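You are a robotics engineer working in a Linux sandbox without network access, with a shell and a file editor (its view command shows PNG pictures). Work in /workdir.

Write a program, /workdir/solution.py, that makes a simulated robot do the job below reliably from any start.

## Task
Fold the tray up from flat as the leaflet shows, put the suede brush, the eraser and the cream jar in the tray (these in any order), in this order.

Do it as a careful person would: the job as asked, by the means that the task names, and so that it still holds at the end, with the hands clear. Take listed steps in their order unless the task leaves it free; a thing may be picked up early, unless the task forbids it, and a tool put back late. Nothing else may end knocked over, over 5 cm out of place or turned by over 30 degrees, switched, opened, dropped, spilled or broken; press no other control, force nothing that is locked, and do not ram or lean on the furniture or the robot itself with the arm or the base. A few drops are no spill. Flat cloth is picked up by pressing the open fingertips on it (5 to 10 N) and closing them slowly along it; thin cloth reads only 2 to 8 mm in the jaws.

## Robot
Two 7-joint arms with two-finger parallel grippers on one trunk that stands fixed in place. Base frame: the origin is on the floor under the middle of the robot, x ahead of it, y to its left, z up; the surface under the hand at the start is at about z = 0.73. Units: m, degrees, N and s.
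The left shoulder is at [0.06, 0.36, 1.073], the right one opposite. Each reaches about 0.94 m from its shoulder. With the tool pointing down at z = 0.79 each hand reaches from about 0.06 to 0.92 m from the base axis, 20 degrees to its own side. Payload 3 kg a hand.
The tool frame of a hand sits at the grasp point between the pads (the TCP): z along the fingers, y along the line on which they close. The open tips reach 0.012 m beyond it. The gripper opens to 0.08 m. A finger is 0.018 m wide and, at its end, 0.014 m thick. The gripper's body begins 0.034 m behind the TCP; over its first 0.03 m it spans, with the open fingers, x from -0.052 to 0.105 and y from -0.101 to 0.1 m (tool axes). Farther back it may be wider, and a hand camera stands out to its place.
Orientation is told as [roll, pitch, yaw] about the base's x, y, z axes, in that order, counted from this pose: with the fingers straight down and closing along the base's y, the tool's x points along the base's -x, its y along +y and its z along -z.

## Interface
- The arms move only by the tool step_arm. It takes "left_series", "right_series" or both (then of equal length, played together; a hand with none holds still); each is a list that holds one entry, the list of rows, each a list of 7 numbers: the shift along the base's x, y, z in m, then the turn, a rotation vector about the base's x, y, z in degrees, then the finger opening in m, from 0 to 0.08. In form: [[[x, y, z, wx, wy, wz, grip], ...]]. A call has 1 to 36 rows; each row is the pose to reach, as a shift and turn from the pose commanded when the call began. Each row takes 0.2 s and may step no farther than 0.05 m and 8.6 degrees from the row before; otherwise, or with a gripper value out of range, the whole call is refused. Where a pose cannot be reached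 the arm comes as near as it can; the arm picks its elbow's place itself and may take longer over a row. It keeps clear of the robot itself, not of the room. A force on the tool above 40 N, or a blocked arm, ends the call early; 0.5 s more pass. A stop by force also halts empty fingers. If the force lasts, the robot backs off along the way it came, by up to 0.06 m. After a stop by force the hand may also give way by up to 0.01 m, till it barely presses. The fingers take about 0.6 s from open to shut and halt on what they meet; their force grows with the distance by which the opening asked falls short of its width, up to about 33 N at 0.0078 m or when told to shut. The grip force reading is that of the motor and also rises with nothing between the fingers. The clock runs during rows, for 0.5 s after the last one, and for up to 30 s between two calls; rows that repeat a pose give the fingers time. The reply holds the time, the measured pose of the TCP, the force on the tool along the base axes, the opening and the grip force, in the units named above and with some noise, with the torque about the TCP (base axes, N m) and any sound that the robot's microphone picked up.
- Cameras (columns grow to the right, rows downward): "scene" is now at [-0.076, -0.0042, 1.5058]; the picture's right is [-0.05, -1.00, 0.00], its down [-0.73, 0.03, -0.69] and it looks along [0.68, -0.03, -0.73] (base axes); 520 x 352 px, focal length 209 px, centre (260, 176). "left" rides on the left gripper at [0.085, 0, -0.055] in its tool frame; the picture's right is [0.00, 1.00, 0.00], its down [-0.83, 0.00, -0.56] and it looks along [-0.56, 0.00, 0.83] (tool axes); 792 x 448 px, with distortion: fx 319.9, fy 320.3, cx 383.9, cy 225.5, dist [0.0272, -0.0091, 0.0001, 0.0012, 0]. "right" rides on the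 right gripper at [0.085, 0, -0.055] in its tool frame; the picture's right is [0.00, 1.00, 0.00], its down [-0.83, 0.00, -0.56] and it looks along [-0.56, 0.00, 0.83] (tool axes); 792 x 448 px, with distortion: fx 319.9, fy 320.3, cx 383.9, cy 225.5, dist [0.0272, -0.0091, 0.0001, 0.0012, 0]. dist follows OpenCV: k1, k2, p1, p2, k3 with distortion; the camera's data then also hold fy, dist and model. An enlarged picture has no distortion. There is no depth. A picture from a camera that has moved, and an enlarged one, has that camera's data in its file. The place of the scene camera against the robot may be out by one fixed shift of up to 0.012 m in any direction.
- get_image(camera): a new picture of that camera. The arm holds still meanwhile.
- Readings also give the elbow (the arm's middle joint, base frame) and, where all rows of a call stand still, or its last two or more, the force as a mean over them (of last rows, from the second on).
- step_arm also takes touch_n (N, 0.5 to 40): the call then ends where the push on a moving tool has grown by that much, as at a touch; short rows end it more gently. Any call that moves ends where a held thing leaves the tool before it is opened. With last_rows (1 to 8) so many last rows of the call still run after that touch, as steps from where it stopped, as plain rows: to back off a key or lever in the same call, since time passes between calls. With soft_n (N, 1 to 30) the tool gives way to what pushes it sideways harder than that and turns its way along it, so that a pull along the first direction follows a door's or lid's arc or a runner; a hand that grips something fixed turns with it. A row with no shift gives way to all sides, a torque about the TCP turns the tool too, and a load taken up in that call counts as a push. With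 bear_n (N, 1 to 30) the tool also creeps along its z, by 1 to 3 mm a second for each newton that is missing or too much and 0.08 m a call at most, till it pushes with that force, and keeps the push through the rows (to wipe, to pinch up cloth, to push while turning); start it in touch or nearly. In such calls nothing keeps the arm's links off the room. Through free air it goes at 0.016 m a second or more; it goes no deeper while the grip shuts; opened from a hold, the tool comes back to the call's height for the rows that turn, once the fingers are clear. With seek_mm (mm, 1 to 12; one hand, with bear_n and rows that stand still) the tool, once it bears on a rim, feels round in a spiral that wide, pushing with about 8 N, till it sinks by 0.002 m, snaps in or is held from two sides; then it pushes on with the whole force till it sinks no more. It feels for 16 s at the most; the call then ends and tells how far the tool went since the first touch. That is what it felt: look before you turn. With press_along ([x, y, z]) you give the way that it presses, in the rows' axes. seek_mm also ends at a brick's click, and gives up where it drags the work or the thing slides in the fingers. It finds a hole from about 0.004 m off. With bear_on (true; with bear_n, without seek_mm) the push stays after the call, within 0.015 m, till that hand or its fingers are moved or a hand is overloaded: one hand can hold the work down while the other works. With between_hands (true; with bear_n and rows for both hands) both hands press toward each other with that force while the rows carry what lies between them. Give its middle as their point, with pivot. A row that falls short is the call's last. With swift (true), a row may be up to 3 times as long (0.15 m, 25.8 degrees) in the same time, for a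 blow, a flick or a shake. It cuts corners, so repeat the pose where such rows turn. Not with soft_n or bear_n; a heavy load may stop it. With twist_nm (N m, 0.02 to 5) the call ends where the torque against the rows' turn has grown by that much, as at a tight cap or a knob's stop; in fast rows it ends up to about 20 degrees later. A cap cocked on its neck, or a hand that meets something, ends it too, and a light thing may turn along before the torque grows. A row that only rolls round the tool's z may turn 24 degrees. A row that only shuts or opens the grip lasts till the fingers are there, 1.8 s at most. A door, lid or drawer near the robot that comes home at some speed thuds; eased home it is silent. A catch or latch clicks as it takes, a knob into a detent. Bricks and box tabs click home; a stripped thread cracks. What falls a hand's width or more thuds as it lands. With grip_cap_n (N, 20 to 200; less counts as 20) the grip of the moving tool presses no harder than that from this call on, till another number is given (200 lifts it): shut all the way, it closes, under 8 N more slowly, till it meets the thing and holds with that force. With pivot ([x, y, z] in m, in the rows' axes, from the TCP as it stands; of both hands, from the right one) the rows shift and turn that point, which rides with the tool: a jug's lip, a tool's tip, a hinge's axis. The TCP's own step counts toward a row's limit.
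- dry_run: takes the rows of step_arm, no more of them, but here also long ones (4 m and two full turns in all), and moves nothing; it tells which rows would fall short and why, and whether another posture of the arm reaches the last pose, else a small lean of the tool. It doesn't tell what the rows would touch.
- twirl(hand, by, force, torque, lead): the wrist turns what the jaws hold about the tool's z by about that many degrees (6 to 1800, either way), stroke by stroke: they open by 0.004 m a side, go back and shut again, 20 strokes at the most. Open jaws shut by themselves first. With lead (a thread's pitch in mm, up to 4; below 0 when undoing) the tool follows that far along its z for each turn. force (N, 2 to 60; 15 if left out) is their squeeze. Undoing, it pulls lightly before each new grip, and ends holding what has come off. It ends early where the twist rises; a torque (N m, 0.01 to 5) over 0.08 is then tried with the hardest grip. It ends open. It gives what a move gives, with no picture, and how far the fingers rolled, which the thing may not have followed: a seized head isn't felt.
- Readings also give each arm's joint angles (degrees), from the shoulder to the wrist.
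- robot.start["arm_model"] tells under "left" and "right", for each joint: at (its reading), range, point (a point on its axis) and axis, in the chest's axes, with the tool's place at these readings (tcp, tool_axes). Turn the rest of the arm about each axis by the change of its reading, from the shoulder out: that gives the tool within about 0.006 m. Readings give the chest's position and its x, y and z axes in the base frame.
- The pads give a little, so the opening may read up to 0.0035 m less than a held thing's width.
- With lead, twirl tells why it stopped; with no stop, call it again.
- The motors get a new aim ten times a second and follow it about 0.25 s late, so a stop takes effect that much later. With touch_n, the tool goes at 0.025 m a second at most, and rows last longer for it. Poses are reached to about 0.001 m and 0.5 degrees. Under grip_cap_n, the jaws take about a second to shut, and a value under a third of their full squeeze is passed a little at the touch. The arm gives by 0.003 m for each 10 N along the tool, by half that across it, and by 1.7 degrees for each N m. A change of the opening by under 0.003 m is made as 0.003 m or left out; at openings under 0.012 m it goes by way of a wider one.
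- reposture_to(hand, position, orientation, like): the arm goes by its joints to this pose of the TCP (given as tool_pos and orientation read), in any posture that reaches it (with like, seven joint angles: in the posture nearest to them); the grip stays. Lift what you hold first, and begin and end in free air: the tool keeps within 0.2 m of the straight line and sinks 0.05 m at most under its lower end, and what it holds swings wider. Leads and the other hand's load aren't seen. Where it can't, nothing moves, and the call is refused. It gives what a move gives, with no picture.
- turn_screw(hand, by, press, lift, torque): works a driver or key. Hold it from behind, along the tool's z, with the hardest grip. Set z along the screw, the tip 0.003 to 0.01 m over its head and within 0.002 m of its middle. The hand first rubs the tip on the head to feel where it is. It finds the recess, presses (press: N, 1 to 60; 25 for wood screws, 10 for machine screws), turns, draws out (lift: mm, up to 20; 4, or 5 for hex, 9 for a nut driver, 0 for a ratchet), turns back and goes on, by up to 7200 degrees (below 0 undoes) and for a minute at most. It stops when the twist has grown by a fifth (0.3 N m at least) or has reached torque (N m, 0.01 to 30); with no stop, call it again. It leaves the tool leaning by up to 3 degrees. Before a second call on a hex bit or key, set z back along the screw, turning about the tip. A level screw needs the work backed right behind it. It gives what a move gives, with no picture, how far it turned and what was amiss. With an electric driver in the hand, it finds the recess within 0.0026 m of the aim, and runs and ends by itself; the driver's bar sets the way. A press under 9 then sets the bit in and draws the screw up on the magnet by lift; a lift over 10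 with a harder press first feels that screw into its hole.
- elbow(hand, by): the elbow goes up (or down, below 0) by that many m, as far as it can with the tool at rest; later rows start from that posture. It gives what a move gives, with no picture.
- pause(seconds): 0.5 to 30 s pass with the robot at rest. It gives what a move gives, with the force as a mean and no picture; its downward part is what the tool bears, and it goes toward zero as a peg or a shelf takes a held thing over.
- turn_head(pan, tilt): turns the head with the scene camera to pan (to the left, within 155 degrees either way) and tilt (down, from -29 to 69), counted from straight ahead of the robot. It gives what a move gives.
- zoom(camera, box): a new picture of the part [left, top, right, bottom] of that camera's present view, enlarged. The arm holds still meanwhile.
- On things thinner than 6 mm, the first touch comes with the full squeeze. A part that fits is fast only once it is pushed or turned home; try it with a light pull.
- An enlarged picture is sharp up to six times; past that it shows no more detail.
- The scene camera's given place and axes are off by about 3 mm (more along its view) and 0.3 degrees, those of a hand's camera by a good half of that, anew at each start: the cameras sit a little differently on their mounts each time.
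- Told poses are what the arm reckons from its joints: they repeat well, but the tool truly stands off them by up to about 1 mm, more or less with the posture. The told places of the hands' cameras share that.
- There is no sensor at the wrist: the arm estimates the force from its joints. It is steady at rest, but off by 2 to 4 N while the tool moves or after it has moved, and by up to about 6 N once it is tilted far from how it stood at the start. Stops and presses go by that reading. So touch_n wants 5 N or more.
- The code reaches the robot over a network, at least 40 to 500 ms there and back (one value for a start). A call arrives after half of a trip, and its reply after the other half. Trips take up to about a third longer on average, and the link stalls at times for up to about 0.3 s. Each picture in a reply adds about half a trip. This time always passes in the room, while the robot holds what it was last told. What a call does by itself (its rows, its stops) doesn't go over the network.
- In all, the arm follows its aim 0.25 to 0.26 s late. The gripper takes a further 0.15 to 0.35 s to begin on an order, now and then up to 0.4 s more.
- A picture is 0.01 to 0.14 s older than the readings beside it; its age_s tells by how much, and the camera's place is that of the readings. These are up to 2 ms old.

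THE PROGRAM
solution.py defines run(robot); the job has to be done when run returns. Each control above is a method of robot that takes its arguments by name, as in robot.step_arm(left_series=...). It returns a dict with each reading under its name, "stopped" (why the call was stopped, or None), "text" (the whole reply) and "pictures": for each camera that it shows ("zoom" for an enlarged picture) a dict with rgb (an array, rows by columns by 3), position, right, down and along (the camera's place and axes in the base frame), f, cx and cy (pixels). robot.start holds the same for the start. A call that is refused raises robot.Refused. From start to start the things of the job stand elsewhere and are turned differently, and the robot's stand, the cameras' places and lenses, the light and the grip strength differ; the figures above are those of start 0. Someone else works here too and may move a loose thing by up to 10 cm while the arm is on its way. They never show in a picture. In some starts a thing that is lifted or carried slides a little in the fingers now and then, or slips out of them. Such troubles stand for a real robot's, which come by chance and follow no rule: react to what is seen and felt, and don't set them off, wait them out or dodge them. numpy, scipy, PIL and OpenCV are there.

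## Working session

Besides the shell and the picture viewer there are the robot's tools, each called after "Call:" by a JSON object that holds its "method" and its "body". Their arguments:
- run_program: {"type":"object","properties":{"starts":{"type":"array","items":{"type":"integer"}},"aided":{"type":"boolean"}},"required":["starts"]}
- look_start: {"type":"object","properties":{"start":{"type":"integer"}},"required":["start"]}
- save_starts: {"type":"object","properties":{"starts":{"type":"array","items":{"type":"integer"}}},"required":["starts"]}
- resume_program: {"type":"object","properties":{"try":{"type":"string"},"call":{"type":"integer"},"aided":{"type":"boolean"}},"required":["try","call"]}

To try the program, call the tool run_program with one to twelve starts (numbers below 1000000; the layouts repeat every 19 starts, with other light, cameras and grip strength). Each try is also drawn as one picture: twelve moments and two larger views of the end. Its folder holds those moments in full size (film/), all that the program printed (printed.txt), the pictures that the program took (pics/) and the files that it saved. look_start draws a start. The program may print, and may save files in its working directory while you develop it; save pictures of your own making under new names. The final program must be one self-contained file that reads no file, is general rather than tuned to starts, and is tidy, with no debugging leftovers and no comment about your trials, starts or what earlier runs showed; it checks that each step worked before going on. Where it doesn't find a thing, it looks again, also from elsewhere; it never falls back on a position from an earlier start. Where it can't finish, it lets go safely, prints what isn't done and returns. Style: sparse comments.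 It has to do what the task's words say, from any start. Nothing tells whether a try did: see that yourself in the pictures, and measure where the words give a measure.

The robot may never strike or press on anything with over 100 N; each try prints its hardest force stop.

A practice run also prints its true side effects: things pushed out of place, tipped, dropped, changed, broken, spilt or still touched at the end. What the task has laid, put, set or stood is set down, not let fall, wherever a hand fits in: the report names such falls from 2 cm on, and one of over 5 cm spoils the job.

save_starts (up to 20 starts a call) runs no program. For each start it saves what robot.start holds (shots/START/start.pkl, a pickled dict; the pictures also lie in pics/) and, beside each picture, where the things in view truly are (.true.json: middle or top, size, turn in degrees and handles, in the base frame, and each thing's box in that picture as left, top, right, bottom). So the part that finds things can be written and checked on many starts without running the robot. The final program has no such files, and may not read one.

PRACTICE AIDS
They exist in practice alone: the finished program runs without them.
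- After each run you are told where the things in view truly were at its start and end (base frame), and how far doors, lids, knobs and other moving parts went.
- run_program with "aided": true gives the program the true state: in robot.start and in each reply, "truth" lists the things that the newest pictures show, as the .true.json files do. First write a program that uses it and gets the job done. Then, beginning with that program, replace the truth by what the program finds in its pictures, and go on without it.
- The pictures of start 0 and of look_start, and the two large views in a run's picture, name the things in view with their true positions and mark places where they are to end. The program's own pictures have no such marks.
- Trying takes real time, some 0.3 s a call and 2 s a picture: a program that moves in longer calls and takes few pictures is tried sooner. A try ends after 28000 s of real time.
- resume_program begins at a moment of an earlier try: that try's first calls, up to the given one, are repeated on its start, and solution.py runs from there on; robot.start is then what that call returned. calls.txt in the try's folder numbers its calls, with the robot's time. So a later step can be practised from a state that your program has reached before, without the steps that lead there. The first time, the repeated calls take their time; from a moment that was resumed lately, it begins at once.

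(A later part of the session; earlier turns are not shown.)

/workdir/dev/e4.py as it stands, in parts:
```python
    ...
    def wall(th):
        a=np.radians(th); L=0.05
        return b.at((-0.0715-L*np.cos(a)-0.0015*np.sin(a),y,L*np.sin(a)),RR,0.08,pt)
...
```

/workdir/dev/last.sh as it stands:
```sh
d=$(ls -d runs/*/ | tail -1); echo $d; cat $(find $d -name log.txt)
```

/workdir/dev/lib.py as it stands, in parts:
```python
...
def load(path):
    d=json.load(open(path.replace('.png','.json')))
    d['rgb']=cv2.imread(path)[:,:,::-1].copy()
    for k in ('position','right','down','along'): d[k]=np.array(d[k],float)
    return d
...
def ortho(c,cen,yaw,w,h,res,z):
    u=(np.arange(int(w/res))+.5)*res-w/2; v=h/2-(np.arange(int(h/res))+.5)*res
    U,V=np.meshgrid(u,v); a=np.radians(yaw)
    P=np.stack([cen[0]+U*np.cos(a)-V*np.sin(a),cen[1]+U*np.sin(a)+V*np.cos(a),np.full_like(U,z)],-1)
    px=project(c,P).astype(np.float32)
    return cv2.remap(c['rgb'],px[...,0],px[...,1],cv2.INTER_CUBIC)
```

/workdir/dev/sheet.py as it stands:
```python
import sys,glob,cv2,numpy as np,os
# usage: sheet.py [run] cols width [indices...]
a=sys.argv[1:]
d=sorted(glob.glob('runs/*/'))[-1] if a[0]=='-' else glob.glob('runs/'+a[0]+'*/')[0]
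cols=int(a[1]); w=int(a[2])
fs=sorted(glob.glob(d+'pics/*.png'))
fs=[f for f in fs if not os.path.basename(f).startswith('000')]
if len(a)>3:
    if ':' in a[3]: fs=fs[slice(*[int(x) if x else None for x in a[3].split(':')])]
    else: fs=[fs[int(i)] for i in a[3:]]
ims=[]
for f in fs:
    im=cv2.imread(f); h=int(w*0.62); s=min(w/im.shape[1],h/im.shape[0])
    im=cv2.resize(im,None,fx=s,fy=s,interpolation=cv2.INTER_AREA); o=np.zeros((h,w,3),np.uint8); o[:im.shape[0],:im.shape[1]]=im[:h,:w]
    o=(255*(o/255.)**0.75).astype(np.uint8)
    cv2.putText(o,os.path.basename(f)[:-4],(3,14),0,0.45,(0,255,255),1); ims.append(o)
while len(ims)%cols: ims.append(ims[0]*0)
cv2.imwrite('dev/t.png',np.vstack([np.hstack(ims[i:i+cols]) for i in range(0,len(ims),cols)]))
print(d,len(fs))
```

```bash
cd /workdir
cat > dev/b2.py <<'EOF'
import builtins
import cv2
import numpy as np
from scipy.spatial.transform import Rotation
def print(*a):
    with open('log.txt','a') as f: builtins.print(*a,file=f)
X,Y,Z=np.eye(3)
DOWN=np.diag([-1.,1,-1])
TABLE=0.73
TIP=0.012
def rot(v): return Rotation.from_rotvec(np.asarray(v,float),degrees=True).as_matrix()
def rotvec(R): return Rotation.from_matrix(R).as_rotvec(degrees=True)
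def sind(a): return np.sin(np.radians(a))
def cosd(a): return np.cos(np.radians(a))
def project(c,P):
    Q=np.asarray(P,float)-c['position']
    z=Q@c['along']; x=Q@c['right']/z; y=Q@c['down']/z
    if c.get('dist') is not None:
        k1,k2,p1,p2,k3=c['dist']; r2=x*x+y*y; s=1+k1*r2+k2*r2**2+k3*r2**3
        x,y=x*s+2*p1*x*y+p2*(r2+2*x*x), y*s+p1*(r2+2*y*y)+2*p2*x*y
    return np.stack([c['f']*x+c['cx'],c.get('fy',c['f'])*y+c['cy']],-1)
def tool(cam,pitch=0,out=None,roll=0):
    """Fingers down, camera on side cam; the top leans by pitch toward cam, then by roll toward out."""
    R=rot(pitch*np.cross(Z,cam))@np.column_stack([cam,np.cross(-Z,cam),-Z])
    return R if out is None else rot(roll*np.cross(Z,out))@R
class Bot:
    def __init__(s,robot):
        s.robot=robot; s.r=robot.start; s.T={}; s.cmd={}; s.n=0
        for h in('left','right'):
            g=s.r[h+'_gripper_width']
            s.cmd[h]=[*s.pose(h),0.08 if g>0.079 else 0.0 if g<0.006 else g]
        s.note(s.r); s.c=np.zeros(3); s.F=np.eye(3)
    def note(s,r):
        for t in r.get('truth') or []: s.T[t['name']]=t
        return r
    def pose(s,h): return np.array(s.r[h+'_tool_pos']),Rotation.from_euler('xyz',s.r[h+'_orientation'],degrees=True).as_matrix()@DOWN
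    def force(s,h): return np.array(s.r[h+'_wrist_force'])
    def dense(s,h,way,step,turn):
        p,R,g=s.cmd[h]; out=[]
        for w in way:
            q,Q,gg=[a if a is not None else b for a,b in zip((list(w)+[None,None])[:3],(p,R,g))]
            q=np.asarray(q,float); rv=rotvec(Q@R.T)
            n=max(1,int(np.ceil(max(np.linalg.norm(q-p)/step,np.linalg.norm(rv)/turn)-1e-6)))
            out+=[(p+(q-p)*k/n,rot(rv*k/n)@R,g+(gg-g)*k/n) for k in range(1,n+1)]
            p,R,g=q,Q,gg
        return out
    def go(s,left=None,right=None,step=0.04,turn=8,**kw):
        P={h:s.dense(h,w,step,turn) for h,w in(('left',left),('right',right)) if w}
        n=max(map(len,P.values()))
        for h in P: P[h]+=[P[h][-1]]*(n-len(P[h]))
        for i in range(0,n,36):
            a={}
            for h in P:
                p,R,_=s.cmd[h]
                a[h+'_series']=[[[*map(float,q-p),*map(float,rotvec(Q@R.T)),float(np.clip(g,0,0.08))] for q,Q,g in P[h][i:i+36]]]
            s.r=s.note(s.robot.step_arm(**a,**kw)); s.n+=1
            for h in P: s.cmd[h]=list(P[h][i:i+36][-1])
            if s.r['stopped'] or 'bear_n' in kw or 'soft_n' in kw or 'out of reach' in s.r['text']:
                for h in P: s.cmd[h][:2]=s.pose(h)
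            snd=[l for l in s.extra() if 'sound' in l or 'click' in l or 'hear' in l]
            if snd: print('  SOUND',snd)
            if 'out of reach' in s.r['text']: print('  REACH',[l for l in s.extra() if 'reach' in l]); break
            if s.r['stopped']: print('  STOP',s.r['stopped'][:90]); break
        return s.r
    def mv(s,h,*way,**kw): return s.go(**{h:list(way)},**kw)
    def extra(s):
        return [l for l in s.r['text'].split('\n') if not l.startswith(('time','left_','right_','chest','head','left joints','right joints'))]
    def pic(s,c): s.n+=1; return s.note(s.robot.get_image(camera=c))['pictures'][c]
    def zoomat(s,P,half=50):
        c=s.robot.start['pictures']['scene'] if 'scene' in s.robot.start.get('pictures',{}) else s.pic('scene')
        x,y=project(c,P); s.n+=1
        return s.note(s.robot.zoom(camera='scene',box=[int(x-half),int(y-half*.677),int(x+half),int(y+half*.677)]))
    def angles(s):
        return ' '.join('%s=%.1f'%(''.join(w[0] for w in n.split()[1:]),t['now']) for n,t in sorted(s.T.items()) if 'now' in t and abs(t['now'])>0.5)
    def log(s,tag,*hs):
        t=s.T.get('tray inside',{}); c=np.array(t.get('top',t.get('centre',[0,0,0])))
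        print('#%d'%s.n,tag,*['%s%s F%s w%.0f'%(h[0],np.round(s.loc(h)*1000).astype(int),np.round(s.force(h)).astype(int),1000*s.r[h+'_gripper_width']) for h in hs],'|',s.angles(),'|',c,t.get('yaw'),t.get('tilt',''))
    def P(s,*v): return s.c+s.F@np.array(v[0] if len(v)==1 else v,float)
    def at(s,xyz,R,g,pt=(0,0,TIP)):
        R=s.F@R
        return (s.P(xyz)-R@np.array(pt),R,g)
    def loc(s,h,pt=(0,0,TIP)):
        p,R=s.pose(h); return s.F.T@(p+R@np.array(pt)-s.c)
    def up(s,h,z,g=None):
        p,R,g0=s.cmd[h]; return (np.array([p[0],p[1],TABLE+z]),R,g0 if g is None else g)
    def press(s,h,n,on=True):
        s.mv(h,*[s.cmd[h]]*5,bear_n=n,press_along=[0,0,-1],**({'bear_on':True} if on else {}))
EOF
python3 - <<'EOF'
import pickle,json
d=json.load(open('/workdir/shots/5/pics/000_scene.true.json'))
for t in (d if isinstance(d,list) else d.get('things',d)):
    if isinstance(t,dict) and t['name'] in('tray','tray inside','tray back wall','tray left back ear','tray front wall'): print(t)
EOF
```

```text
{'name': 'tray', 'centre': [0.503, 0.199, 0.731], 'size': [0.226, 0.143, 0.003], 'yaw': -93.0, 'tilt': 0, 'foot_top_z': [0.73, 0.733], 'box': [183, 171, 239, 198]}
{'name': 'tray inside', 'top': [0.507, 0.198, 0.733], 'size': [0.182, 0.116], 'yaw': -93.0}
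{'name': 'tray left back ear', 'centre': [0.61, 0.335, 0.731], 'handles': [[0.608, 0.362, 0.731]], 'moves': 'turns', 'axis': [1.0, -0.06, 0.0], 'pivot': [0.61, 0.302, 0.731], 'now': 0.0, 'shut_open': [90.0, 0.0], 'box': [178, 162, 194, 170]}
{'name': 'tray back wall', 'centre': [0.603, 0.193, 0.731], 'moves': 'turns', 'axis': [-0.06, -1.0, 0.0], 'pivot': [0.574, 0.194, 0.731], 'now': 0.0, 'shut_open': [90.0, 0.0], 'box': [191, 162, 239, 172]}
{'name': 'tray front wall', 'centre': [0.402, 0.204, 0.731], 'moves': 'turns', 'axis': [0.06, 1.0, 0.0], 'pivot': [0.432, 0.203, 0.731], 'now': 0.0, 'shut_open': [90.0, 0.0], 'box': [179, 196, 234, 210]}
```

```bash
cd /workdir && cat > dev/p1.py <<'EOF'
HALF_W,HALF_L,WALL=0.0715,0.113,0.058
def table_edge(c,ys):
    xs=np.arange(0.25,0.62,0.001)
    P=np.stack(np.broadcast_arrays(xs[:,None],ys[None],TABLE),-1)
    px=project(c,P).astype(np.float32)
    im=cv2.remap(c['rgb'].astype(np.float32),px[...,0],px[...,1],cv2.INTER_LINEAR,borderValue=(np.nan,)*3)
    w=np.nanmedian(im[...,0]-im[...,2],1); w=np.nan_to_num(w)
    g=w[4:]-w[:-4]
    return xs[2+np.argmax(g)]
def frame(b):
    t=b.T['tray']; a=(t['yaw']%180)-90
    b.c=np.array([*t['centre'][:2],TABLE]); b.F=rot([0,0,a]); return a
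def drag(b,h,goal):
    for k in range(3):
        a=frame(b); d=np.array([*goal,TABLE])-b.c
        if abs(a)<1.5 and abs(d[0])<0.003 and abs(d[1])<0.01: break
        R=tool(-X); at=(0.02,0,0)
        b.mv(h,b.at((0.02,0,0.05),R,0.08),b.at((0.02,0,0.008),R,0.08))
        b.press(h,14,False)
        p,Q,g=b.cmd[h]; T=rot([0,0,-a])
        b.mv(h,(b.c+d+T@(p-b.c),T@Q,g),step=0.01,turn=3,bear_n=14,press_along=[0,0,-1])
        b.mv(h,b.up(h,0.06)); b.log('dragged',h)
def side(R,o): return np.sign(o@R[:,1])
def under(o,th,L,along,t=0.0015):
    return o*(HALF_W+L*cosd(th)+t*sind(th))+Z*(0.0015+L*sind(th)-t*cosd(th))+along
def hook_pose(b,o,cam,along,th,L=0.05,dz=0,du=0,g=0.08):
    roll=float(np.clip(90-th,0,25))
    R=tool(cam,12,o,roll)
    if th<=90: return b.at(under(o,th,L,along)+Z*dz+o*du,R,g,(0,side(R,o)*g/2,-0.006))
    return b.at(under(o,th,L-0.017,along),R,g,(0,side(R,o)*g/2,0.011))
def fold_wall(b,h,o,cam,along,th0,top):
    for ths in ((th0,15,30,45),(55,65,75,90),(100,110,top)):
        b.mv(h,*[hook_pose(b,o,cam,along,t) for t in ths if t>=th0],step=0.006); b.log('th%d'%ths[-1],'left','right')
    b.pic(h)
    b.mv(h,*[hook_pose(b,o,cam,along,t) for t in (110,100,90,75)],step=0.008)
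    b.mv(h,b.up(h,0.13)); b.log('released','left','right')
def run(robot):
    b=Bot(robot); frame(b)
    b.go(left=[(np.array([0.45,0.25,1.02]),tool(-X,-30),0.08)],right=[(np.array([0.45,-0.2,1.0]),tool(-X),0.0)])
    E=table_edge(b.pic('left'),np.arange(0.0,0.5,0.004)); print('edge',E)
    drag(b,'left',(E+0.075,max(b.c[1],0.2))); frame(b)
    RS=tool(-X,10,-Y,10)
    b.go(left=[b.up('left',0.15),hook_pose(b,X,Y,Y*0.085,0,dz=0.12,du=0.02)],right=[b.at((-0.12,-0.2,0.15),RS,0),b.at((-0.12,-0.05,0.08),RS,0)])
    b.pic('left'); frame(b)
    b.go(left=[hook_pose(b,X,Y,Y*0.085,0,dz=0.06,du=0.02),hook_pose(b,X,Y,Y*0.085,0,dz=0.06,du=0.02)],right=[b.at((-0.12,-0.05,0.006),RS,0)])
    b.mv('right',b.at((-0.12,-0.05,-0.005),RS,0),step=0.003); b.log('seesaw','right'); print(b.T['tray back wall'],b.T['tray'])
    b.mv('left',hook_pose(b,X,Y,Y*0.085,0,dz=0.028,du=0.02),hook_pose(b,X,Y,Y*0.085,0,dz=0.028,du=-0.005),step=0.01); b.log('hook in','left'); b.pic('left')
    RH=tool(-X,15,-Y,12)
    b.mv('right',b.at((-0.12,-0.05,0.012),RS,0),step=0.004); b.log('let go','right'); print(b.T['tray'])
    b.mv('right',b.at((-0.11,-0.05,0.04),RS,0),b.at((0.005,-0.05,0.04),RH,0))
    b.mv('right',b.at((0.005,-0.05,0.007),RH,0),step=0.005)
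    b.press('right',28); b.log('held','left','right'); frame(b)
    fold_wall(b,'left',X,Y,Y*0.085,30,122)
    b.mv('right',b.up('right',0.13)); b.pic('left'); frame(b); b.log('far done')
    RH=tool(-X,-10,Y,12)
    b.go(left=[b.at((0.0,0.05,0.1),RH,0)],right=[hook_pose(b,-X,-Y,-Y*0.085,0,dz=0.12,du=0.025)])
    b.go(left=[b.at((0.0,0.05,0.009),RH,0)],right=[hook_pose(b,-X,-Y,-Y*0.085,0,dz=-0.008,du=0.025)])
    b.press('left',28); b.pic('right'); frame(b); b.log('held','left','right')
    b.mv('right',hook_pose(b,-X,-Y,-Y*0.085,0,dz=-0.008),step=0.01)
    fold_wall(b,'right',-X,-Y,-Y*0.085,0,122)
    b.mv('left',b.up('left',0.13)); b.pic('right'); b.log('near done')
EOF
cat dev/b2.py dev/p1.py > solution.py
```

```text
(no output)
```

Call:
{"method": "run_program", "body": {"starts": [5], "aided": true}}

```text
start 5: the program ran to its end; ended at 65 s after 41 calls; force stops 5, the hardest at 104 N; side effects: none; picture: runs/018_start5/film.png
truly, at the start (base frame, m): tray middle [0.503, 0.199, 0.731], turned -93.0 degrees; suede brush middle [0.565, -0.139, 0.755], turned -157.0 degrees; tray inside top [0.507, 0.198, 0.733], turned -93.0 degrees; eraser middle [0.591, -0.215, 0.75], turned -168.0 degrees; cream jar middle [0.619, -0.297, 0.76], turned -161.0 degrees; small black work board middle [0.589, -0.21, 0.735], turned -161.0 degrees; tray left back ear middle [0.61, 0.335, 0.731], turned to 0.0 degrees (shut 90.0, open 0.0); tray back wall middle [0.603, 0.193, 0.731], turned to 0.0 degrees (shut 90.0, open 0.0); tray left outer wall middle [0.511, 0.341, 0.731], turned to 0.0 degrees (shut 90.0, open 0.0); tray left wall top middle [0.513, 0.373, 0.731], turned to 0.0 degrees (shut 90.0, open 0.0); tray left inner wall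 middle [0.515, 0.405, 0.731], turned to 0.0 degrees (shut 90.0, open 0.0); tray left front ear middle [0.412, 0.346, 0.731], turned to 0.0 degrees (shut 90.0, open 0.0); tray leaflet middle [0.853, 0.121, 0.863], turned -86.0 degrees; tray front wall middle [0.402, 0.204, 0.731], turned to 0.0 degrees (shut 90.0, open 0.0); tray right back ear middle [0.594, 0.051, 0.731], turned to 0.0 degrees (shut 90.0, open 0.0); tray right outer wall middle [0.495, 0.056, 0.731], turned to 0.0 degrees (shut 90.0, open 0.0)
truly, at the end (base frame, m): tray middle [0.47, 0.205, 0.731], turned -78.0 degrees; suede brush middle [0.565, -0.139, 0.755], turned -157.0 degrees; tray inside top [0.473, 0.205, 0.733], turned -78.0 degrees; eraser middle [0.591, -0.215, 0.75], turned -168.0 degrees; cream jar middle [0.619, -0.297, 0.76], turned -161.0 degrees; tray right front ear middle [0.411, 0.046, 0.751], turned to 0.0 degrees (shut 90.0, open 0.0); tray front wall middle [0.379, 0.185, 0.752], turned to 43.8 degrees (shut 90.0, open 0.0); tray back wall middle [0.556, 0.224, 0.755], turned to 55.2 degrees (shut 90.0, open 0.0); tray left outer wall middle [0.439, 0.344, 0.732], turned to 0.1 degrees (shut 90.0, open 0.0); tray left front ear middle [0.35, 0.324, 0.751], turned to 0.0 degrees (shut 90.0, open 0.0); tray right outer wall middle [0.5, 0.065, 0.732], turned to 0.0 degrees (shut 90.0, open 0.0); tray left back ear middle [0.524, 0.362, 0.754], turned to 0.0 degrees (shut 90.0, open 0.0); tray left wall top middle [0.432, 0.375, 0.732], turned to 0.0 degrees (shut 90.0, open 0.0); tray right wall top middle [0.507, 0.034, 0.732], turned to -0.0 degrees (shut 90.0, open 0.0); tray right inner wall middle [0.514, 0.003, 0.732], turned to -0.0 degrees (shut 90.0, open 0.0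); tray left inner wall middle [0.425, 0.406, 0.732], turned to 0.0 degrees (shut 90.0, open 0.0)
truly, parts that move: tray left back ear turns from 90 (shut) to 0 (open) degrees: 0 at the start, 0 to 0 on the way, 0 at the end; tray back wall turns from 90 (shut) to 0 (open) degrees: 0 at the start, 0 to 109.9 on the way, 55.2 at the end; tray left outer wall turns from 90 (shut) to 0 (open) degrees: 0 at the start, 0 to 0.2 on the way, 0.1 at the end; tray left wall top turns from 90 (shut) to 0 (open) degrees: 0 at the start, 0 to 0 on the way, 0 at the end; tray left inner wall turns from 90 (shut) to 0 (open) degrees: 0 at the start, 0 to 0 on the way, 0 at the end; tray left front ear turns from 90 (shut) to 0 (open) degrees: 0 at the start, 0 to 0.1 on the way, 0 at the end; tray front wall turns from 90 (shut) to 0 (open) degrees: 0 at the start, -1 to 82.9 on the way, 43.8 at the end; tray right back ear turns from 90 (shut) to 0 (open) degrees: 0 at the start, 0 to 5.2 on the way, 1 at the end
```

```bash
cd /workdir && sh dev/last.sh | cut -c1-260; python3 dev/sheet.py - 3 500
```

```text
runs/018_start5/
edge 0.3770000000000001
  STOP stopped in row 3 (left hand): the force on the tool passed its limit at 40 N (the readings
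  STOP stopped in row 1 (left hand): the force on the tool passed its limit at 40 N (the readings
#6 dragged l[-26  -1   3] F[-2 -1  2] w80 |  | [0.464 0.199 0.733] -91.0 
  STOP stopped in row 3 (left hand): the force on the tool passed its limit at 40 N (the readings
#10 dragged l[11  2 43] F[-1  1 -2] w80 |  | [0.459 0.2   0.733] -91.0 
#14 seesaw r[-120  -51   -5] F[1 2 2] w0 | fw=-1.0 | [0.457 0.2   0.749] -91.0 
{'name': 'tray back wall', 'centre': [0.551, 0.198, 0.768], 'moves': 'turns', 'axis': [-0.02, -1.0, 0.0], 'pivot': [0.523, 0.199, 0.762], 'now': 0.0, 'shut_open': [90.0, 0.0]} {'name': 'tray', 'centre': [0.453, 0.2, 0.747], 'size': [0.226, 0.143, 0.003], 'yaw'
#15 hook in l[70 83 24] F[ 2 -1  1] w80 | fw=-1.0 | [0.457 0.2   0.749] -91.0 
#17 let go r[-120  -51   12] F[ 1  0 -1] w0 | fw=-1.0 | [0.458 0.2   0.743] -91.0 
{'name': 'tray', 'centre': [0.454, 0.2, 0.741], 'size': [0.226, 0.143, 0.003], 'yaw': -91.0, 'tilt': 7, 'foot_top_z': [0.73, 0.752]}
#20 held l[70 83 24] F[0 0 0] w80 r[  6 -50   9] F[-1 -4 25] w0 | bw=20.0 fw=-1.0 rbe=1.5 row=2.8 | [0.459 0.201 0.738] -91.0 
#21 th45 l[61 83 30] F[ 3  2 -6] w80 r[  5 -50   6] F[-3 -4 28] w0 | bw=40.4 fw=-0.6 rbe=1.3 row=0.8 | [0.457 0.202 0.733] -90.0 
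#22 th90 l[31 82 30] F[ 4  0 -1] w80 r[  5 -50   6] F[-2 -4 27] w0 | bw=89.7 fw=-0.6 rbe=1.3 row=0.8 | [0.457 0.202 0.733] -90.0 
#23 th122 l[15 85 27] F[ 6 -3  8] w80 r[  4 -49   6] F[-3 -2 27] w0 | bw=109.8 rbe=1.3 | [0.454 0.203 0.733] -88.0 
#26 released l[ 39  81 113] F[-3  0  0] w80 r[  4 -49   6] F[-3 -2 28] w0 | bw=55.7 rbe=1.3 | [0.454 0.203 0.733] -88.0 
#28 far done | bw=55.7 rbe=1.2 | [0.454 0.201 0.733] -88.0 
  STOP stopped in row 4 (right hand): the force on the tool passed its limit at 104 N (the readin
#32 held l[-4 51  5] F[-10  -2  26] w0 r[-105  -82  -13] F[1 3 5] w80 | bw=55.6 rbe=1.2 | [0.455 0.201 0.733] -88.0 
#34 th45 l[-3 50  5] F[-8 -3 27] w0 r[-64 -81  35] F[ 0  2 -4] w80 | bw=55.6 fw=42.6 rbe=1.2 | [0.456 0.201 0.733] -88.0 
#35 th90 l[-1 50  5] F[-4 -2 28] w0 r[-33 -81  35] F[-3  1  0] w80 | bw=55.6 fw=82.9 rbe=1.2 | [0.459 0.201 0.733] -87.0 
  STOP stopped in row 5 (left hand): the force on the tool passed its limit at 40 N (the readings
#36 th122 l[ 1 50  7] F[ 0 -4  8] w10 r[-23 -83  34] F[0 0 0] w80 | bw=55.3 fw=69.6 rbe=1.0 | [0.472 0.208 0.733] -79.0 
#39 released l[ 1 51  6] F[ 0 -1  5] w0 r[-43 -82 118] F[2 2 0] w80 | bw=55.2 fw=43.8 rbe=1.0 | [0.474 0.205 0.733] -78.0 
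#41 near done | bw=55.2 fw=43.8 rbe=1.0 | [0.473 0.205 0.733] -78.0 
runs/018_start5/ 8
```

View /workdir/dev/t.png

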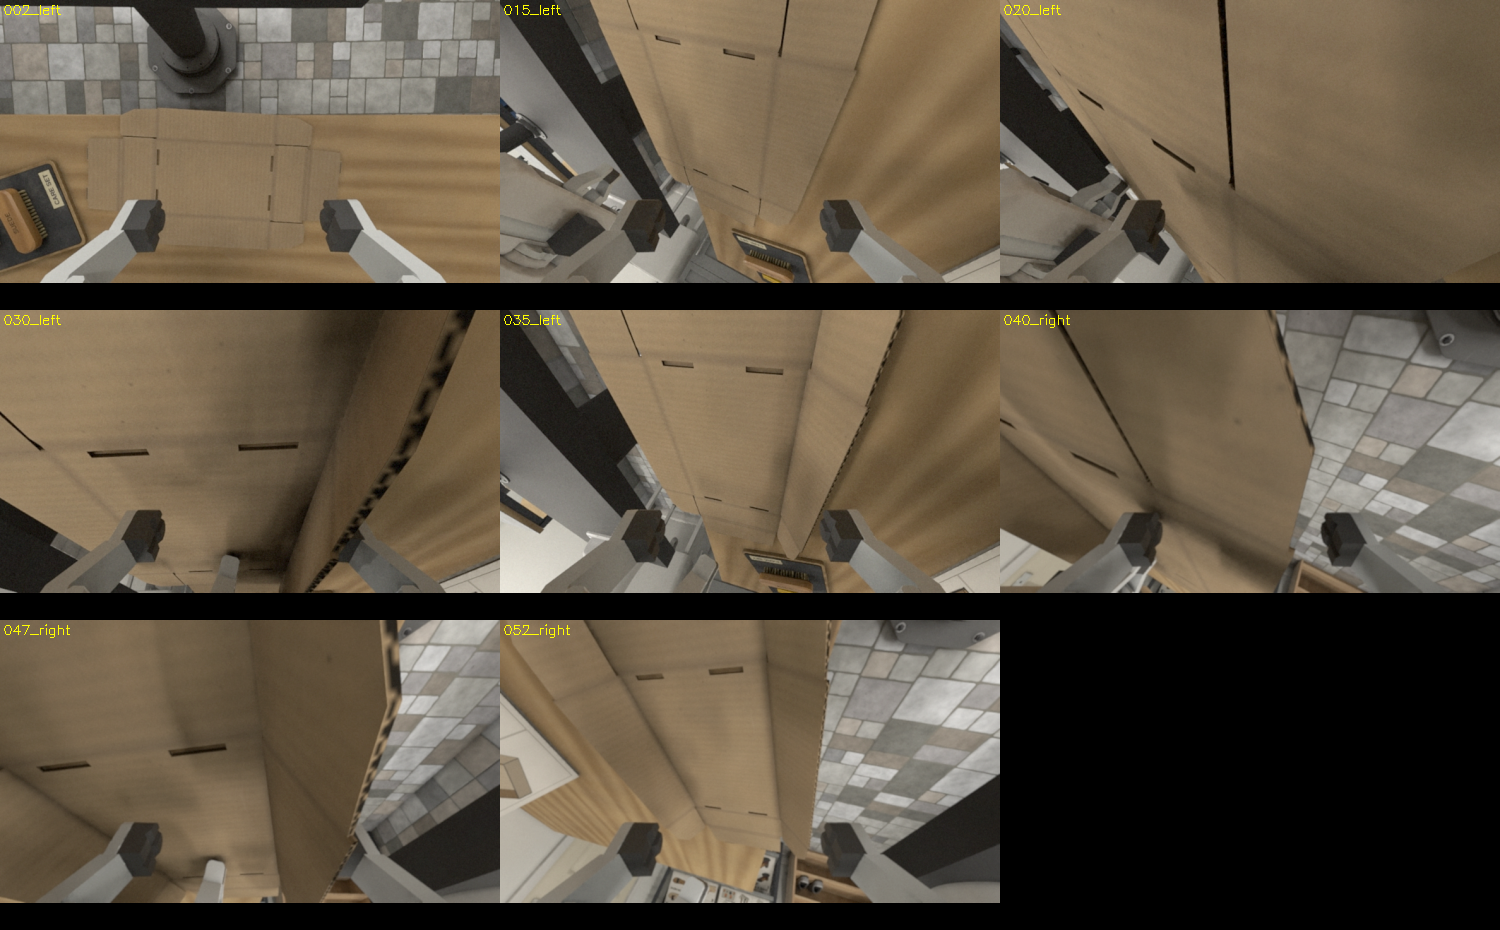

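```bash
cd /workdir
cut -c1-200 runs/018_start5/calls.txt; ls runs/018_start5 runs/018_start5/film; cat runs/018_start5/printed.txt | head
```

```text
1 1.5 s step_arm
2 1.7 s get_image
3 4.5 s step_arm
4 5.7 s step_arm
5 7.7 s step_arm
6 8.6 s step_arm
7 10.2 s step_arm
8 11.4 s step_arm
9 12.4 s step_arm
10 13.6 s step_arm
11 17.4 s step_arm
12 17.7 s get_image
13 19.2 s step_arm
14 20.8 s step_arm
15 22.9 s step_arm
16 23.2 s get_image
17 25.1 s step_arm
18 26.7 s step_arm
19 28.8 s step_arm
20 30.6 s step_arm
21 32.4 s step_arm
22 35.0 s step_arm
23 36.7 s step_arm
24 37.0 s get_image
25 38.9 s step_arm
26 40.8 s step_arm
27 42.2 s step_arm
28 42.4 s get_image
29 46.8 s step_arm
30 48.6 s step_arm
31 50.3 s step_arm
32 50.6 s get_image
33 52.1 s step_arm
34 55.1 s step_arm
35 57.6 s step_arm
36 59.2 s step_arm
37 59.5 s get_image
38 61.5 s step_arm
39 62.7 s step_arm
40 64.1 s step_arm
41 64.3 s get_image
runs/018_start5:
calls.txt
film
film.png
log.txt
pics
printed.txt
solution.py

runs/018_start5/film:
00_0s.png
01_6s.png
02_11s.png
03_17s.png
04_23s.png
05_29s.png
06_41s.png
07_47s.png
08_52s.png
09_58s.png
10_63s.png
11_65s.png
```

```bash
cd /workdir && sed -i 's/^def run(robot):/def run0(robot):/' dev/p1.py && cat > dev/x1.py <<'EOF'
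def run(robot):
    b=Bot(robot); b.pic('left'); frame(b)
    o,cam,along=X,Y,Y*0.07
    def ang(): return b.T['tray back wall']['now']
    b.mv('left',*[hook_pose(b,o,cam,Y*0.085,t) for t in (30,45,60,75)],step=0.008); b.log('75','left','right')
    b.mv('left',*[hook_pose(b,o,cam,Y*0.085,t) for t in (60,45,25)],step=0.008); b.log(' rest')
    def tip(th,L=0.047):
        R=tool(cam,12,o,float(np.clip(90-th,5,25))); return b.at(under(o,th,L,along),R,0.05,(0,side(R,o)*0.025,0.011))
    b.mv('left',hook_pose(b,o,cam,Y*0.085,25,du=0.02),b.at((0.15,0.07,0.04),tool(cam,12,o,25),0.05,(0,side(tool(cam),o)*0.025,0.011)),tip(50),step=0.01)
    for top,dwell in ((90,0),(90,10),(110,0),(125,0),(125,10),(140,0),(150,0)):
        b.mv('left',*[tip(t) for t in np.arange(60,top+1,5)],step=0.008); b.log('top%d'%top,'left','right')
        if dwell: robot.pause(seconds=dwell)
        b.mv('left',*[tip(t) for t in np.arange(top-10,44,-10)],step=0.012); b.log('    rest'); frame(b)
    b.r=b.note(robot.pause(seconds=20)); b.log('later'); b.pic('left')
EOF
cat dev/b2.py dev/p1.py dev/x1.py > solution.py
```

```text
(no output)
```

Call:
{"method": "resume_program", "body": {"try": "018_start5", "call": 20, "aided": true}}

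```text
start 5: the program ran to its end; ended at 122 s after 22 calls; force stops 4, the hardest at 40 N; side effects: care tray is still touched; picture: runs/019_start5/film.png
truly, at the start (base frame, m): tray middle [0.503, 0.199, 0.731], turned -93.0 degrees; suede brush middle [0.565, -0.139, 0.755], turned -157.0 degrees; tray inside top [0.507, 0.198, 0.733], turned -93.0 degrees; eraser middle [0.591, -0.215, 0.75], turned -168.0 degrees; cream jar middle [0.619, -0.297, 0.76], turned -161.0 degrees; small black work board middle [0.589, -0.21, 0.735], turned -161.0 degrees; tray left back ear middle [0.61, 0.335, 0.731], turned to 0.0 degrees (shut 90.0, open 0.0); tray back wall middle [0.603, 0.193, 0.731], turned to 0.0 degrees (shut 90.0, open 0.0); tray left outer wall middle [0.511, 0.341, 0.731], turned to 0.0 degrees (shut 90.0, open 0.0); tray left wall top middle [0.513, 0.373, 0.731], turned to 0.0 degrees (shut 90.0, open 0.0); tray left inner wall middle [0.515, 0.405, 0.731], turned to 0.0 degrees (shut 90.0, open 0.0); tray left front ear middle [0.412, 0.346, 0.731], turned to 0.0 degrees (shut 90.0, open 0.0); tray leaflet middle [0.853, 0.121, 0.863], turned -86.0 degrees; tray front wall middle [0.402, 0.204, 0.731], turned to 0.0 degrees (shut 90.0, open 0.0); tray right back ear middle [0.594, 0.051, 0.731], turned to 0.0 degrees (shut 90.0, open 0.0); tray right outer wall middle [0.495, 0.056, 0.731], turned to 0.0 degrees (shut 90.0, open 0.0)
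truly, at the end (base frame, m): tray middle [0.449, 0.201, 0.731], turned -88.0 degrees; suede brush middle [0.565, -0.139, 0.755], turned -157.0 degrees; tray inside top [0.453, 0.201, 0.733], turned -88.0 degrees; eraser middle [0.591, -0.215, 0.75], turned -168.0 degrees; tray left back ear middle [0.54, 0.346, 0.745], turned to 0.0 degrees (shut 90.0, open 0.0); tray back wall middle [0.547, 0.204, 0.745], turned to 28.1 degrees (shut 90.0, open 0.0); tray right outer wall middle [0.455, 0.058, 0.732], turned to 0.4 degrees (shut 90.0, open 0.0); tray front wall middle [0.349, 0.197, 0.731], turned to -0.1 degrees (shut 90.0, open 0.0); tray left outer wall middle [0.444, 0.343, 0.731], turned to -0.0 degrees (shut 90.0, open 0.0); tray right wall top middle [0.456, 0.026, 0.732], turned to 0.0 degrees (shut 90.0, open 0.0); tray right back ear middle [0.55, 0.062, 0.745], turned to 1.2 degrees (shut 90.0, open 0.0); tray right front ear middle [0.355, 0.055, 0.731], turned to 0.0 degrees (shut 90.0, open 0.0); tray left wall top middle [0.443, 0.376, 0.731], turned to 0.0 degrees (shut 90.0, open 0.0); tray right inner wall middle [0.457, -0.006, 0.732], turned to -0.0 degrees (shut 90.0, open 0.0); tray left inner wall middle [0.442, 0.407, 0.732], turned to -0.0 degrees (shut 90.0, open 0.0); tray left front ear middle [0.345, 0.339, 0.732], turned to 0.2 degrees (shut 90.0, open 0.0)
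truly, parts that move: tray left back ear turns from 90 (shut) to 0 (open) degrees: 0 at the start, 0 to 0 on the way, 0 at the end; tray back wall turns from 90 (shut) to 0 (open) degrees: 0 at the start, 0 to 74.7 on the way, 28.1 at the end; tray left outer wall turns from 90 (shut) to 0 (open) degrees: 0 at the start, 0 to 0.1 on the way, -0 at the end; tray left wall top turns from 90 (shut) to 0 (open) degrees: 0 at the start, 0 to 0 on the way, 0 at the end; tray left inner wall turns from 90 (shut) to 0 (open) degrees: 0 at the start, 0 to 0 on the way, -0 at the end; tray left front ear turns from 90 (shut) to 0 (open) degrees: 0 at the start, 0 to 0.2 on the way, 0.2 at the end; tray front wall turns from 90 (shut) to 0 (open) degrees: 0 at the start, -1 to 0 on the way, -0.1 at the end; tray right back ear turns from 90 (shut) to 0 (open) degrees: 0 at the start, 0 to 5.2 on the way, 1.2 at the end
```

```bash
cd /workdir && sh dev/last.sh | cut -c1-200
```

```text
runs/019_start5/
#2 75 l[43 81 42] F[ 1 -1 -4] w80 r[  6 -50   5] F[ 0 -3 27] w0 | bw=73.2 rbe=1.3 row=0.9 | [0.458 0.201 0.733] -91.0 
#3  rest | bw=34.8 rbe=1.3 row=0.9 | [0.458 0.202 0.733] -91.0 
#5 top90 l[55 70 60] F[ 8 -2 22] w51 r[  5 -50   6] F[-2 -4 28] w0 | bw=74.7 rbe=1.3 row=0.8 | [0.456 0.202 0.733] -90.0 
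#6     rest | bw=41.8 rbe=1.3 row=0.8 | [0.456 0.202 0.733] -90.0 
  STOP stopped in row 4 (right hand): the force on the tool passed its limit at 40 N (the reading
#7 top90 l[81 69 57] F[-2  0 -2] w50 r[  7 -50   8] F[2 3 3] w0 | bw=37.0 rbe=1.2 | [0.454 0.201 0.733] -88.0 
#8     rest | bw=27.7 rbe=1.2 | [0.454 0.201 0.733] -88.0 
#9 top110 l[32 70 48] F[-1 -2 -1] w50 r[  7 -49   8] F[2 2 4] w0 | bw=28.0 rbe=1.2 | [0.454 0.201 0.733] -88.0 
#10     rest | bw=28.0 rbe=1.2 | [0.454 0.201 0.733] -88.0 
#11 top125 l[22 70 42] F[-1  0 -1] w50 r[  7 -49   8] F[2 2 4] w0 | bw=28.0 rbe=1.2 | [0.454 0.201 0.733] -88.0 
#12     rest | bw=25.4 rbe=1.2 | [0.454 0.201 0.733] -88.0 
#13 top125 l[21 70 43] F[-1  0 -1] w50 r[  7 -49   8] F[2 2 4] w0 | bw=28.0 rbe=1.2 | [0.454 0.201 0.733] -88.0 
#14     rest | bw=25.3 rbe=1.2 | [0.454 0.201 0.733] -88.0 
#15 top140 l[13 71 35] F[0 0 3] w50 r[  7 -49   7] F[1 0 4] w0 | bw=28.0 rbe=1.2 | [0.454 0.201 0.733] -88.0 
#16     rest | bw=28.0 rbe=1.2 | [0.454 0.201 0.733] -88.0 
#17 top150 l[10 72 30] F[3 4 6] w50 r[  7 -50   6] F[-1 -1  3] w0 | bw=28.0 rbe=1.2 | [0.453 0.201 0.733] -88.0 
#18     rest | bw=28.0 rbe=1.2 | [0.453 0.201 0.733] -88.0 
#18 later | bw=28.1 rbe=1.2 | [0.453 0.201 0.733] -88.0 
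```

```bash
cd /workdir && cat > dev/x1.py <<'EOF'
def run(robot):
    b=Bot(robot); b.pic('left'); frame(b)
    o,cam,along=X,Y,Y*0.085
    def hp(t): return hook_pose(b,o,cam,along,t,L=0.052)
    lo=30
    for top,dwell in ((60,0),(60,10),(90,0),(90,10),(110,0),(110,10),(135,0),(135,10),(155,5)):
        b.mv('left',*[hp(t) for t in np.linspace(lo,top,7)],step=0.01); b.log('top%d'%top,'left','right')
        if dwell: b.r=b.note(robot.pause(seconds=dwell)); b.log('  dwelt')
        lo=max(15,top*0.4)
        b.mv('left',*[hp(t) for t in np.linspace(top,lo,7)[1:]],step=0.012); b.log('    rest'); frame(b)
    b.r=b.note(robot.pause(seconds=20)); b.log('later'); b.pic('left')
EOF
cat dev/b2.py dev/p1.py dev/x1.py > solution.py
```

```text
(no output)
```

Call:
{"method": "resume_program", "body": {"try": "018_start5", "call": 20, "aided": true}}

```text
start 5: the program ran to its end; ended at 147 s after 26 calls; force stops 0; side effects: care tray is still touched; picture: runs/020_start5/film.png
truly, at the start (base frame, m): tray middle [0.503, 0.199, 0.731], turned -93.0 degrees; suede brush middle [0.565, -0.139, 0.755], turned -157.0 degrees; tray inside top [0.507, 0.198, 0.733], turned -93.0 degrees; eraser middle [0.591, -0.215, 0.75], turned -168.0 degrees; cream jar middle [0.619, -0.297, 0.76], turned -161.0 degrees; small black work board middle [0.589, -0.21, 0.735], turned -161.0 degrees; tray left back ear middle [0.61, 0.335, 0.731], turned to 0.0 degrees (shut 90.0, open 0.0); tray back wall middle [0.603, 0.193, 0.731], turned to 0.0 degrees (shut 90.0, open 0.0); tray left outer wall middle [0.511, 0.341, 0.731], turned to 0.0 degrees (shut 90.0, open 0.0); tray left wall top middle [0.513, 0.373, 0.731], turned to 0.0 degrees (shut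 90.0, open 0.0); tray left inner wall middle [0.515, 0.405, 0.731], turned to 0.0 degrees (shut 90.0, open 0.0); tray left front ear middle [0.412, 0.346, 0.731], turned to 0.0 degrees (shut 90.0, open 0.0); tray leaflet middle [0.853, 0.121, 0.863], turned -86.0 degrees; tray front wall middle [0.402, 0.204, 0.731], turned to 0.0 degrees (shut 90.0, open 0.0); tray right back ear middle [0.594, 0.051, 0.731], turned to 0.0 degrees (shut 90.0, open 0.0); tray right outer wall middle [0.495, 0.056, 0.731], turned to 0.0 degrees (shut 90.0, open 0.0)
truly, at the end (base frame, m): tray middle [0.449, 0.204, 0.731], turned -87.0 degrees; suede brush middle [0.565, -0.139, 0.755], turned -157.0 degrees; tray inside top [0.453, 0.204, 0.733], turned -87.0 degrees; eraser middle [0.591, -0.215, 0.75], turned -168.0 degrees; tray left back ear middle [0.52, 0.349, 0.759], turned to -9.5 degrees (shut 90.0, open 0.0); tray back wall middle [0.523, 0.207, 0.761], turned to 85.7 degrees (shut 90.0, open 0.0); tray right outer wall middle [0.456, 0.061, 0.731], turned to 0.0 degrees (shut 90.0, open 0.0); tray left outer wall middle [0.441, 0.346, 0.731], turned to -0.0 degrees (shut 90.0, open 0.0); tray right back ear middle [0.535, 0.066, 0.759], turned to -9.5 degrees (shut 90.0, open 0.0); tray front wall middle [0.348, 0.198, 0.731], turned to -0.0 degrees (shut 90.0, open 0.0); tray right wall top middle [0.458, 0.029, 0.731], turned to 0.0 degrees (shut 90.0, open 0.0); tray left wall top middle [0.44, 0.378, 0.731], turned to 0.0 degrees (shut 90.0, open 0.0); tray right front ear middle [0.357, 0.056, 0.731], turned to 0.0 degrees (shut 90.0, open 0.0); tray left inner wall middle [0.438, 0.41, 0.731], turned to -0.0 degrees (shut 90.0, open 0.0); tray right inner wall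 middle [0.46, -0.003, 0.732], turned to -0.0 degrees (shut 90.0, open 0.0); tray left front ear middle [0.342, 0.34, 0.732], turned to 0.1 degrees (shut 90.0, open 0.0)
truly, parts that move: tray left back ear turns from 90 (shut) to 0 (open) degrees: 0 at the start, -24.5 to 0 on the way, -9.5 at the end; tray back wall turns from 90 (shut) to 0 (open) degrees: 0 at the start, 0 to 145.2 on the way, 85.7 at the end; tray left outer wall turns from 90 (shut) to 0 (open) degrees: 0 at the start, 0 to 0 on the way, -0 at the end; tray left wall top turns from 90 (shut) to 0 (open) degrees: 0 at the start, 0 to 0 on the way, 0 at the end; tray left inner wall turns from 90 (shut) to 0 (open) degrees: 0 at the start, 0 to 0 on the way, -0 at the end; tray left front ear turns from 90 (shut) to 0 (open) degrees: 0 at the start, 0 to 0.1 on the way, 0.1 at the end; tray front wall turns from 90 (shut) to 0 (open) degrees: 0 at the start, -1 to 0 on the way, -0 at the end; tray right back ear turns from 90 (shut) to 0 (open) degrees: 0 at the start, -24.5 to 1.5 on the way, -9.5 at the end
```

```bash
cd /workdir && sh dev/last.sh | cut -c1-200
```

```text
runs/020_start5/
#2 top60 l[55 81 46] F[ 0 -1 -7] w80 r[  6 -50   5] F[ 0 -6 26] w0 | bw=58.7 fw=-0.7 rbe=1.3 row=0.9 | [0.459 0.201 0.733] -91.0 
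#3     rest | bw=28.8 rbe=1.3 row=0.9 | [0.459 0.201 0.733] -91.0 
#4 top60 l[55 80 46] F[ 1 -2 -5] w80 r[  6 -50   5] F[ 0 -4 27] w0 | bw=59.0 rbe=1.3 row=0.9 | [0.459 0.201 0.733] -91.0 
#4   dwelt | bw=59.0 rbe=1.3 row=0.9 | [0.459 0.201 0.733] -91.0 
#5     rest | bw=32.7 rbe=1.3 row=0.9 | [0.459 0.201 0.733] -91.0 
#6 top90 l[34 80 37] F[3 0 2] w80 r[  6 -51   5] F[ 0 -4 28] w0 | bw=87.7 rbe=1.3 row=0.9 | [0.458 0.202 0.733] -91.0 
#7     rest | bw=42.9 rbe=1.3 row=0.9 | [0.458 0.202 0.733] -91.0 
#8 top90 l[34 81 36] F[ 4 -2  2] w80 r[  7 -51   5] F[ 0 -3 28] w0 | bw=88.7 rbe=1.3 row=0.9 | [0.458 0.202 0.733] -91.0 
#8   dwelt | bw=88.7 rbe=1.3 row=0.9 | [0.458 0.202 0.733] -91.0 
#9     rest | bw=51.1 rbe=1.3 row=0.9 | [0.458 0.202 0.733] -91.0 
#10 top110 l[22 85 35] F[ 4 -1  1] w80 r[  6 -50   6] F[-1 -2 26] w0 | bw=99.9 rbe=1.3 row=0.7 | [0.456 0.203 0.733] -89.0 
#11     rest | bw=53.3 rbe=1.3 row=0.7 | [0.456 0.203 0.733] -89.0 
#12 top110 l[23 85 35] F[ 5 -3  3] w80 r[  6 -51   6] F[-2 -2 27] w0 | bw=101.6 rbe=1.3 | [0.454 0.203 0.733] -88.0 
#12   dwelt | bw=101.7 rbe=1.3 | [0.454 0.203 0.733] -88.0 
#13     rest | bw=59.2 rbe=1.3 | [0.454 0.203 0.733] -88.0 
#14 top135 l[ 9 84 29] F[ 3 -3  6] w80 r[  7 -51   6] F[-2  0 27] w0 | bw=129.7 | [0.453 0.204 0.733] -87.0 
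#15     rest | bw=65.5 | [0.453 0.204 0.733] -87.0 
#16 top135 l[ 9 84 28] F[ 4 -4  3] w80 r[  7 -51   6] F[-3 -1 28] w0 | bw=133.9 | [0.453 0.204 0.733] -87.0 
#16   dwelt | bw=134.0 | [0.453 0.204 0.733] -87.0 
#17     rest | bw=79.4 | [0.453 0.204 0.733] -87.0 
#18 top155 l[ 6 85 23] F[10 -3 14] w80 r[  7 -51   6] F[-2  0 28] w0 | bw=141.0 lbe=-11.1 rbe=-11.1 | [0.453 0.204 0.733] -87.0 
#18   dwelt | bw=145.2 lbe=-24.5 rbe=-24.5 | [0.453 0.204 0.733] -87.0 
#19     rest | bw=85.7 lbe=-9.5 rbe=-9.5 | [0.453 0.204 0.733] -87.0 
#19 later | bw=85.7 lbe=-9.5 rbe=-9.5 | [0.453 0.204 0.733] -87.0 
```

```bash
cd /workdir
cat > dev/lay.py <<'EOF'
import pickle,json,numpy as np,cv2,sys
sys.path.insert(0,'dev'); from lib import *
def rect(c,s,yaw):
    a=np.radians(yaw); u=np.array([np.cos(a),np.sin(a)]); v=np.array([-u[1],u[0]])
    return np.array([np.array(c[:2])+i*u*s[0]/2+j*v*s[1]/2 for i,j in((1,1),(1,-1),(-1,-1),(-1,1))])
ims=[]
for n in range(19):
    T={}
    for cam in('scene','left','right'):
        for t in json.load(open(f'shots/{n}/pics/000_{cam}.true.json')): T[t['name']]=t
    c=load(f'shots/{n}/pics/000_scene.png')
    o=ortho(c,(0.6,0.15),-90,1.3,0.8,0.004,0.73)[:,:,::-1].copy()
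    xs=np.arange(0.25,0.62,0.002); ys=np.arange(-0.3,0.5,0.005)
    P=np.stack(np.broadcast_arrays(xs[:,None],ys[None],0.73),-1); px=project(c,P).astype(np.float32)
    im=cv2.remap(c['rgb'].astype(np.float32),px[...,0],px[...,1],cv2.INTER_LINEAR)
    w=np.median(im[...,0]-im[...,2],1); g=w[6:]-w[:-6]; E=xs[3+np.argmax(g)]
    B=T['small black work board']; r=rect(B['centre'],B['size'],B['yaw']); k=np.argmax(r[:,1])
    L=T.get('tray leaflet'); lr=rect(L['centre'],L['size'],L['yaw']) if L else np.zeros((1,2))
    it=[T[k_]['centre'][:2] for k_ in('suede brush','eraser','cream jar') if k_ in T]
    print(n,'E %.3f'%E,'tray',T['tray']['centre'][:2],T['tray']['yaw']%180-90,'board left',r[k].round(2),'near',r[np.argmin(r[:,0])].round(2),'leaf',lr[np.argmin(lr[:,0])].round(2),'items',it)
    f=lambda p:(int((0.8-p[1])/0.004),int((1.0-p[0])/0.004))
    o=(255*(o/255.)**0.7).astype(np.uint8)
    cv2.line(o,f((E,0.8)),f((E,-0.5)),(0,255,0),1); cv2.polylines(o,[np.array([f(p) for p in lr])],True,(255,0,0))
    cv2.polylines(o,[np.array([f(p) for p in rect(T['tray']['centre'],(0.474,0.259),T['tray']['yaw'])])],True,(0,0,255))
    cv2.putText(o,str(n),(3,14),0,0.5,(0,255,255),1); ims.append(o)
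ims.append(ims[0]*0)
cv2.imwrite('dev/t.png',np.vstack([np.hstack(ims[i:i+5]) for i in range(0,20,5)]))
EOF
python3 dev/lay.py
```

```text
Traceback (most recent call last):
  File "/workdir/dev/lay.py", line 10, in <module>
    for t in json.load(open(f'shots/{n}/pics/000_{cam}.true.json')): T[t['name']]=t
                                                                       ~^^^^^^^^
TypeError: string indices must be integers, not 'str'
```

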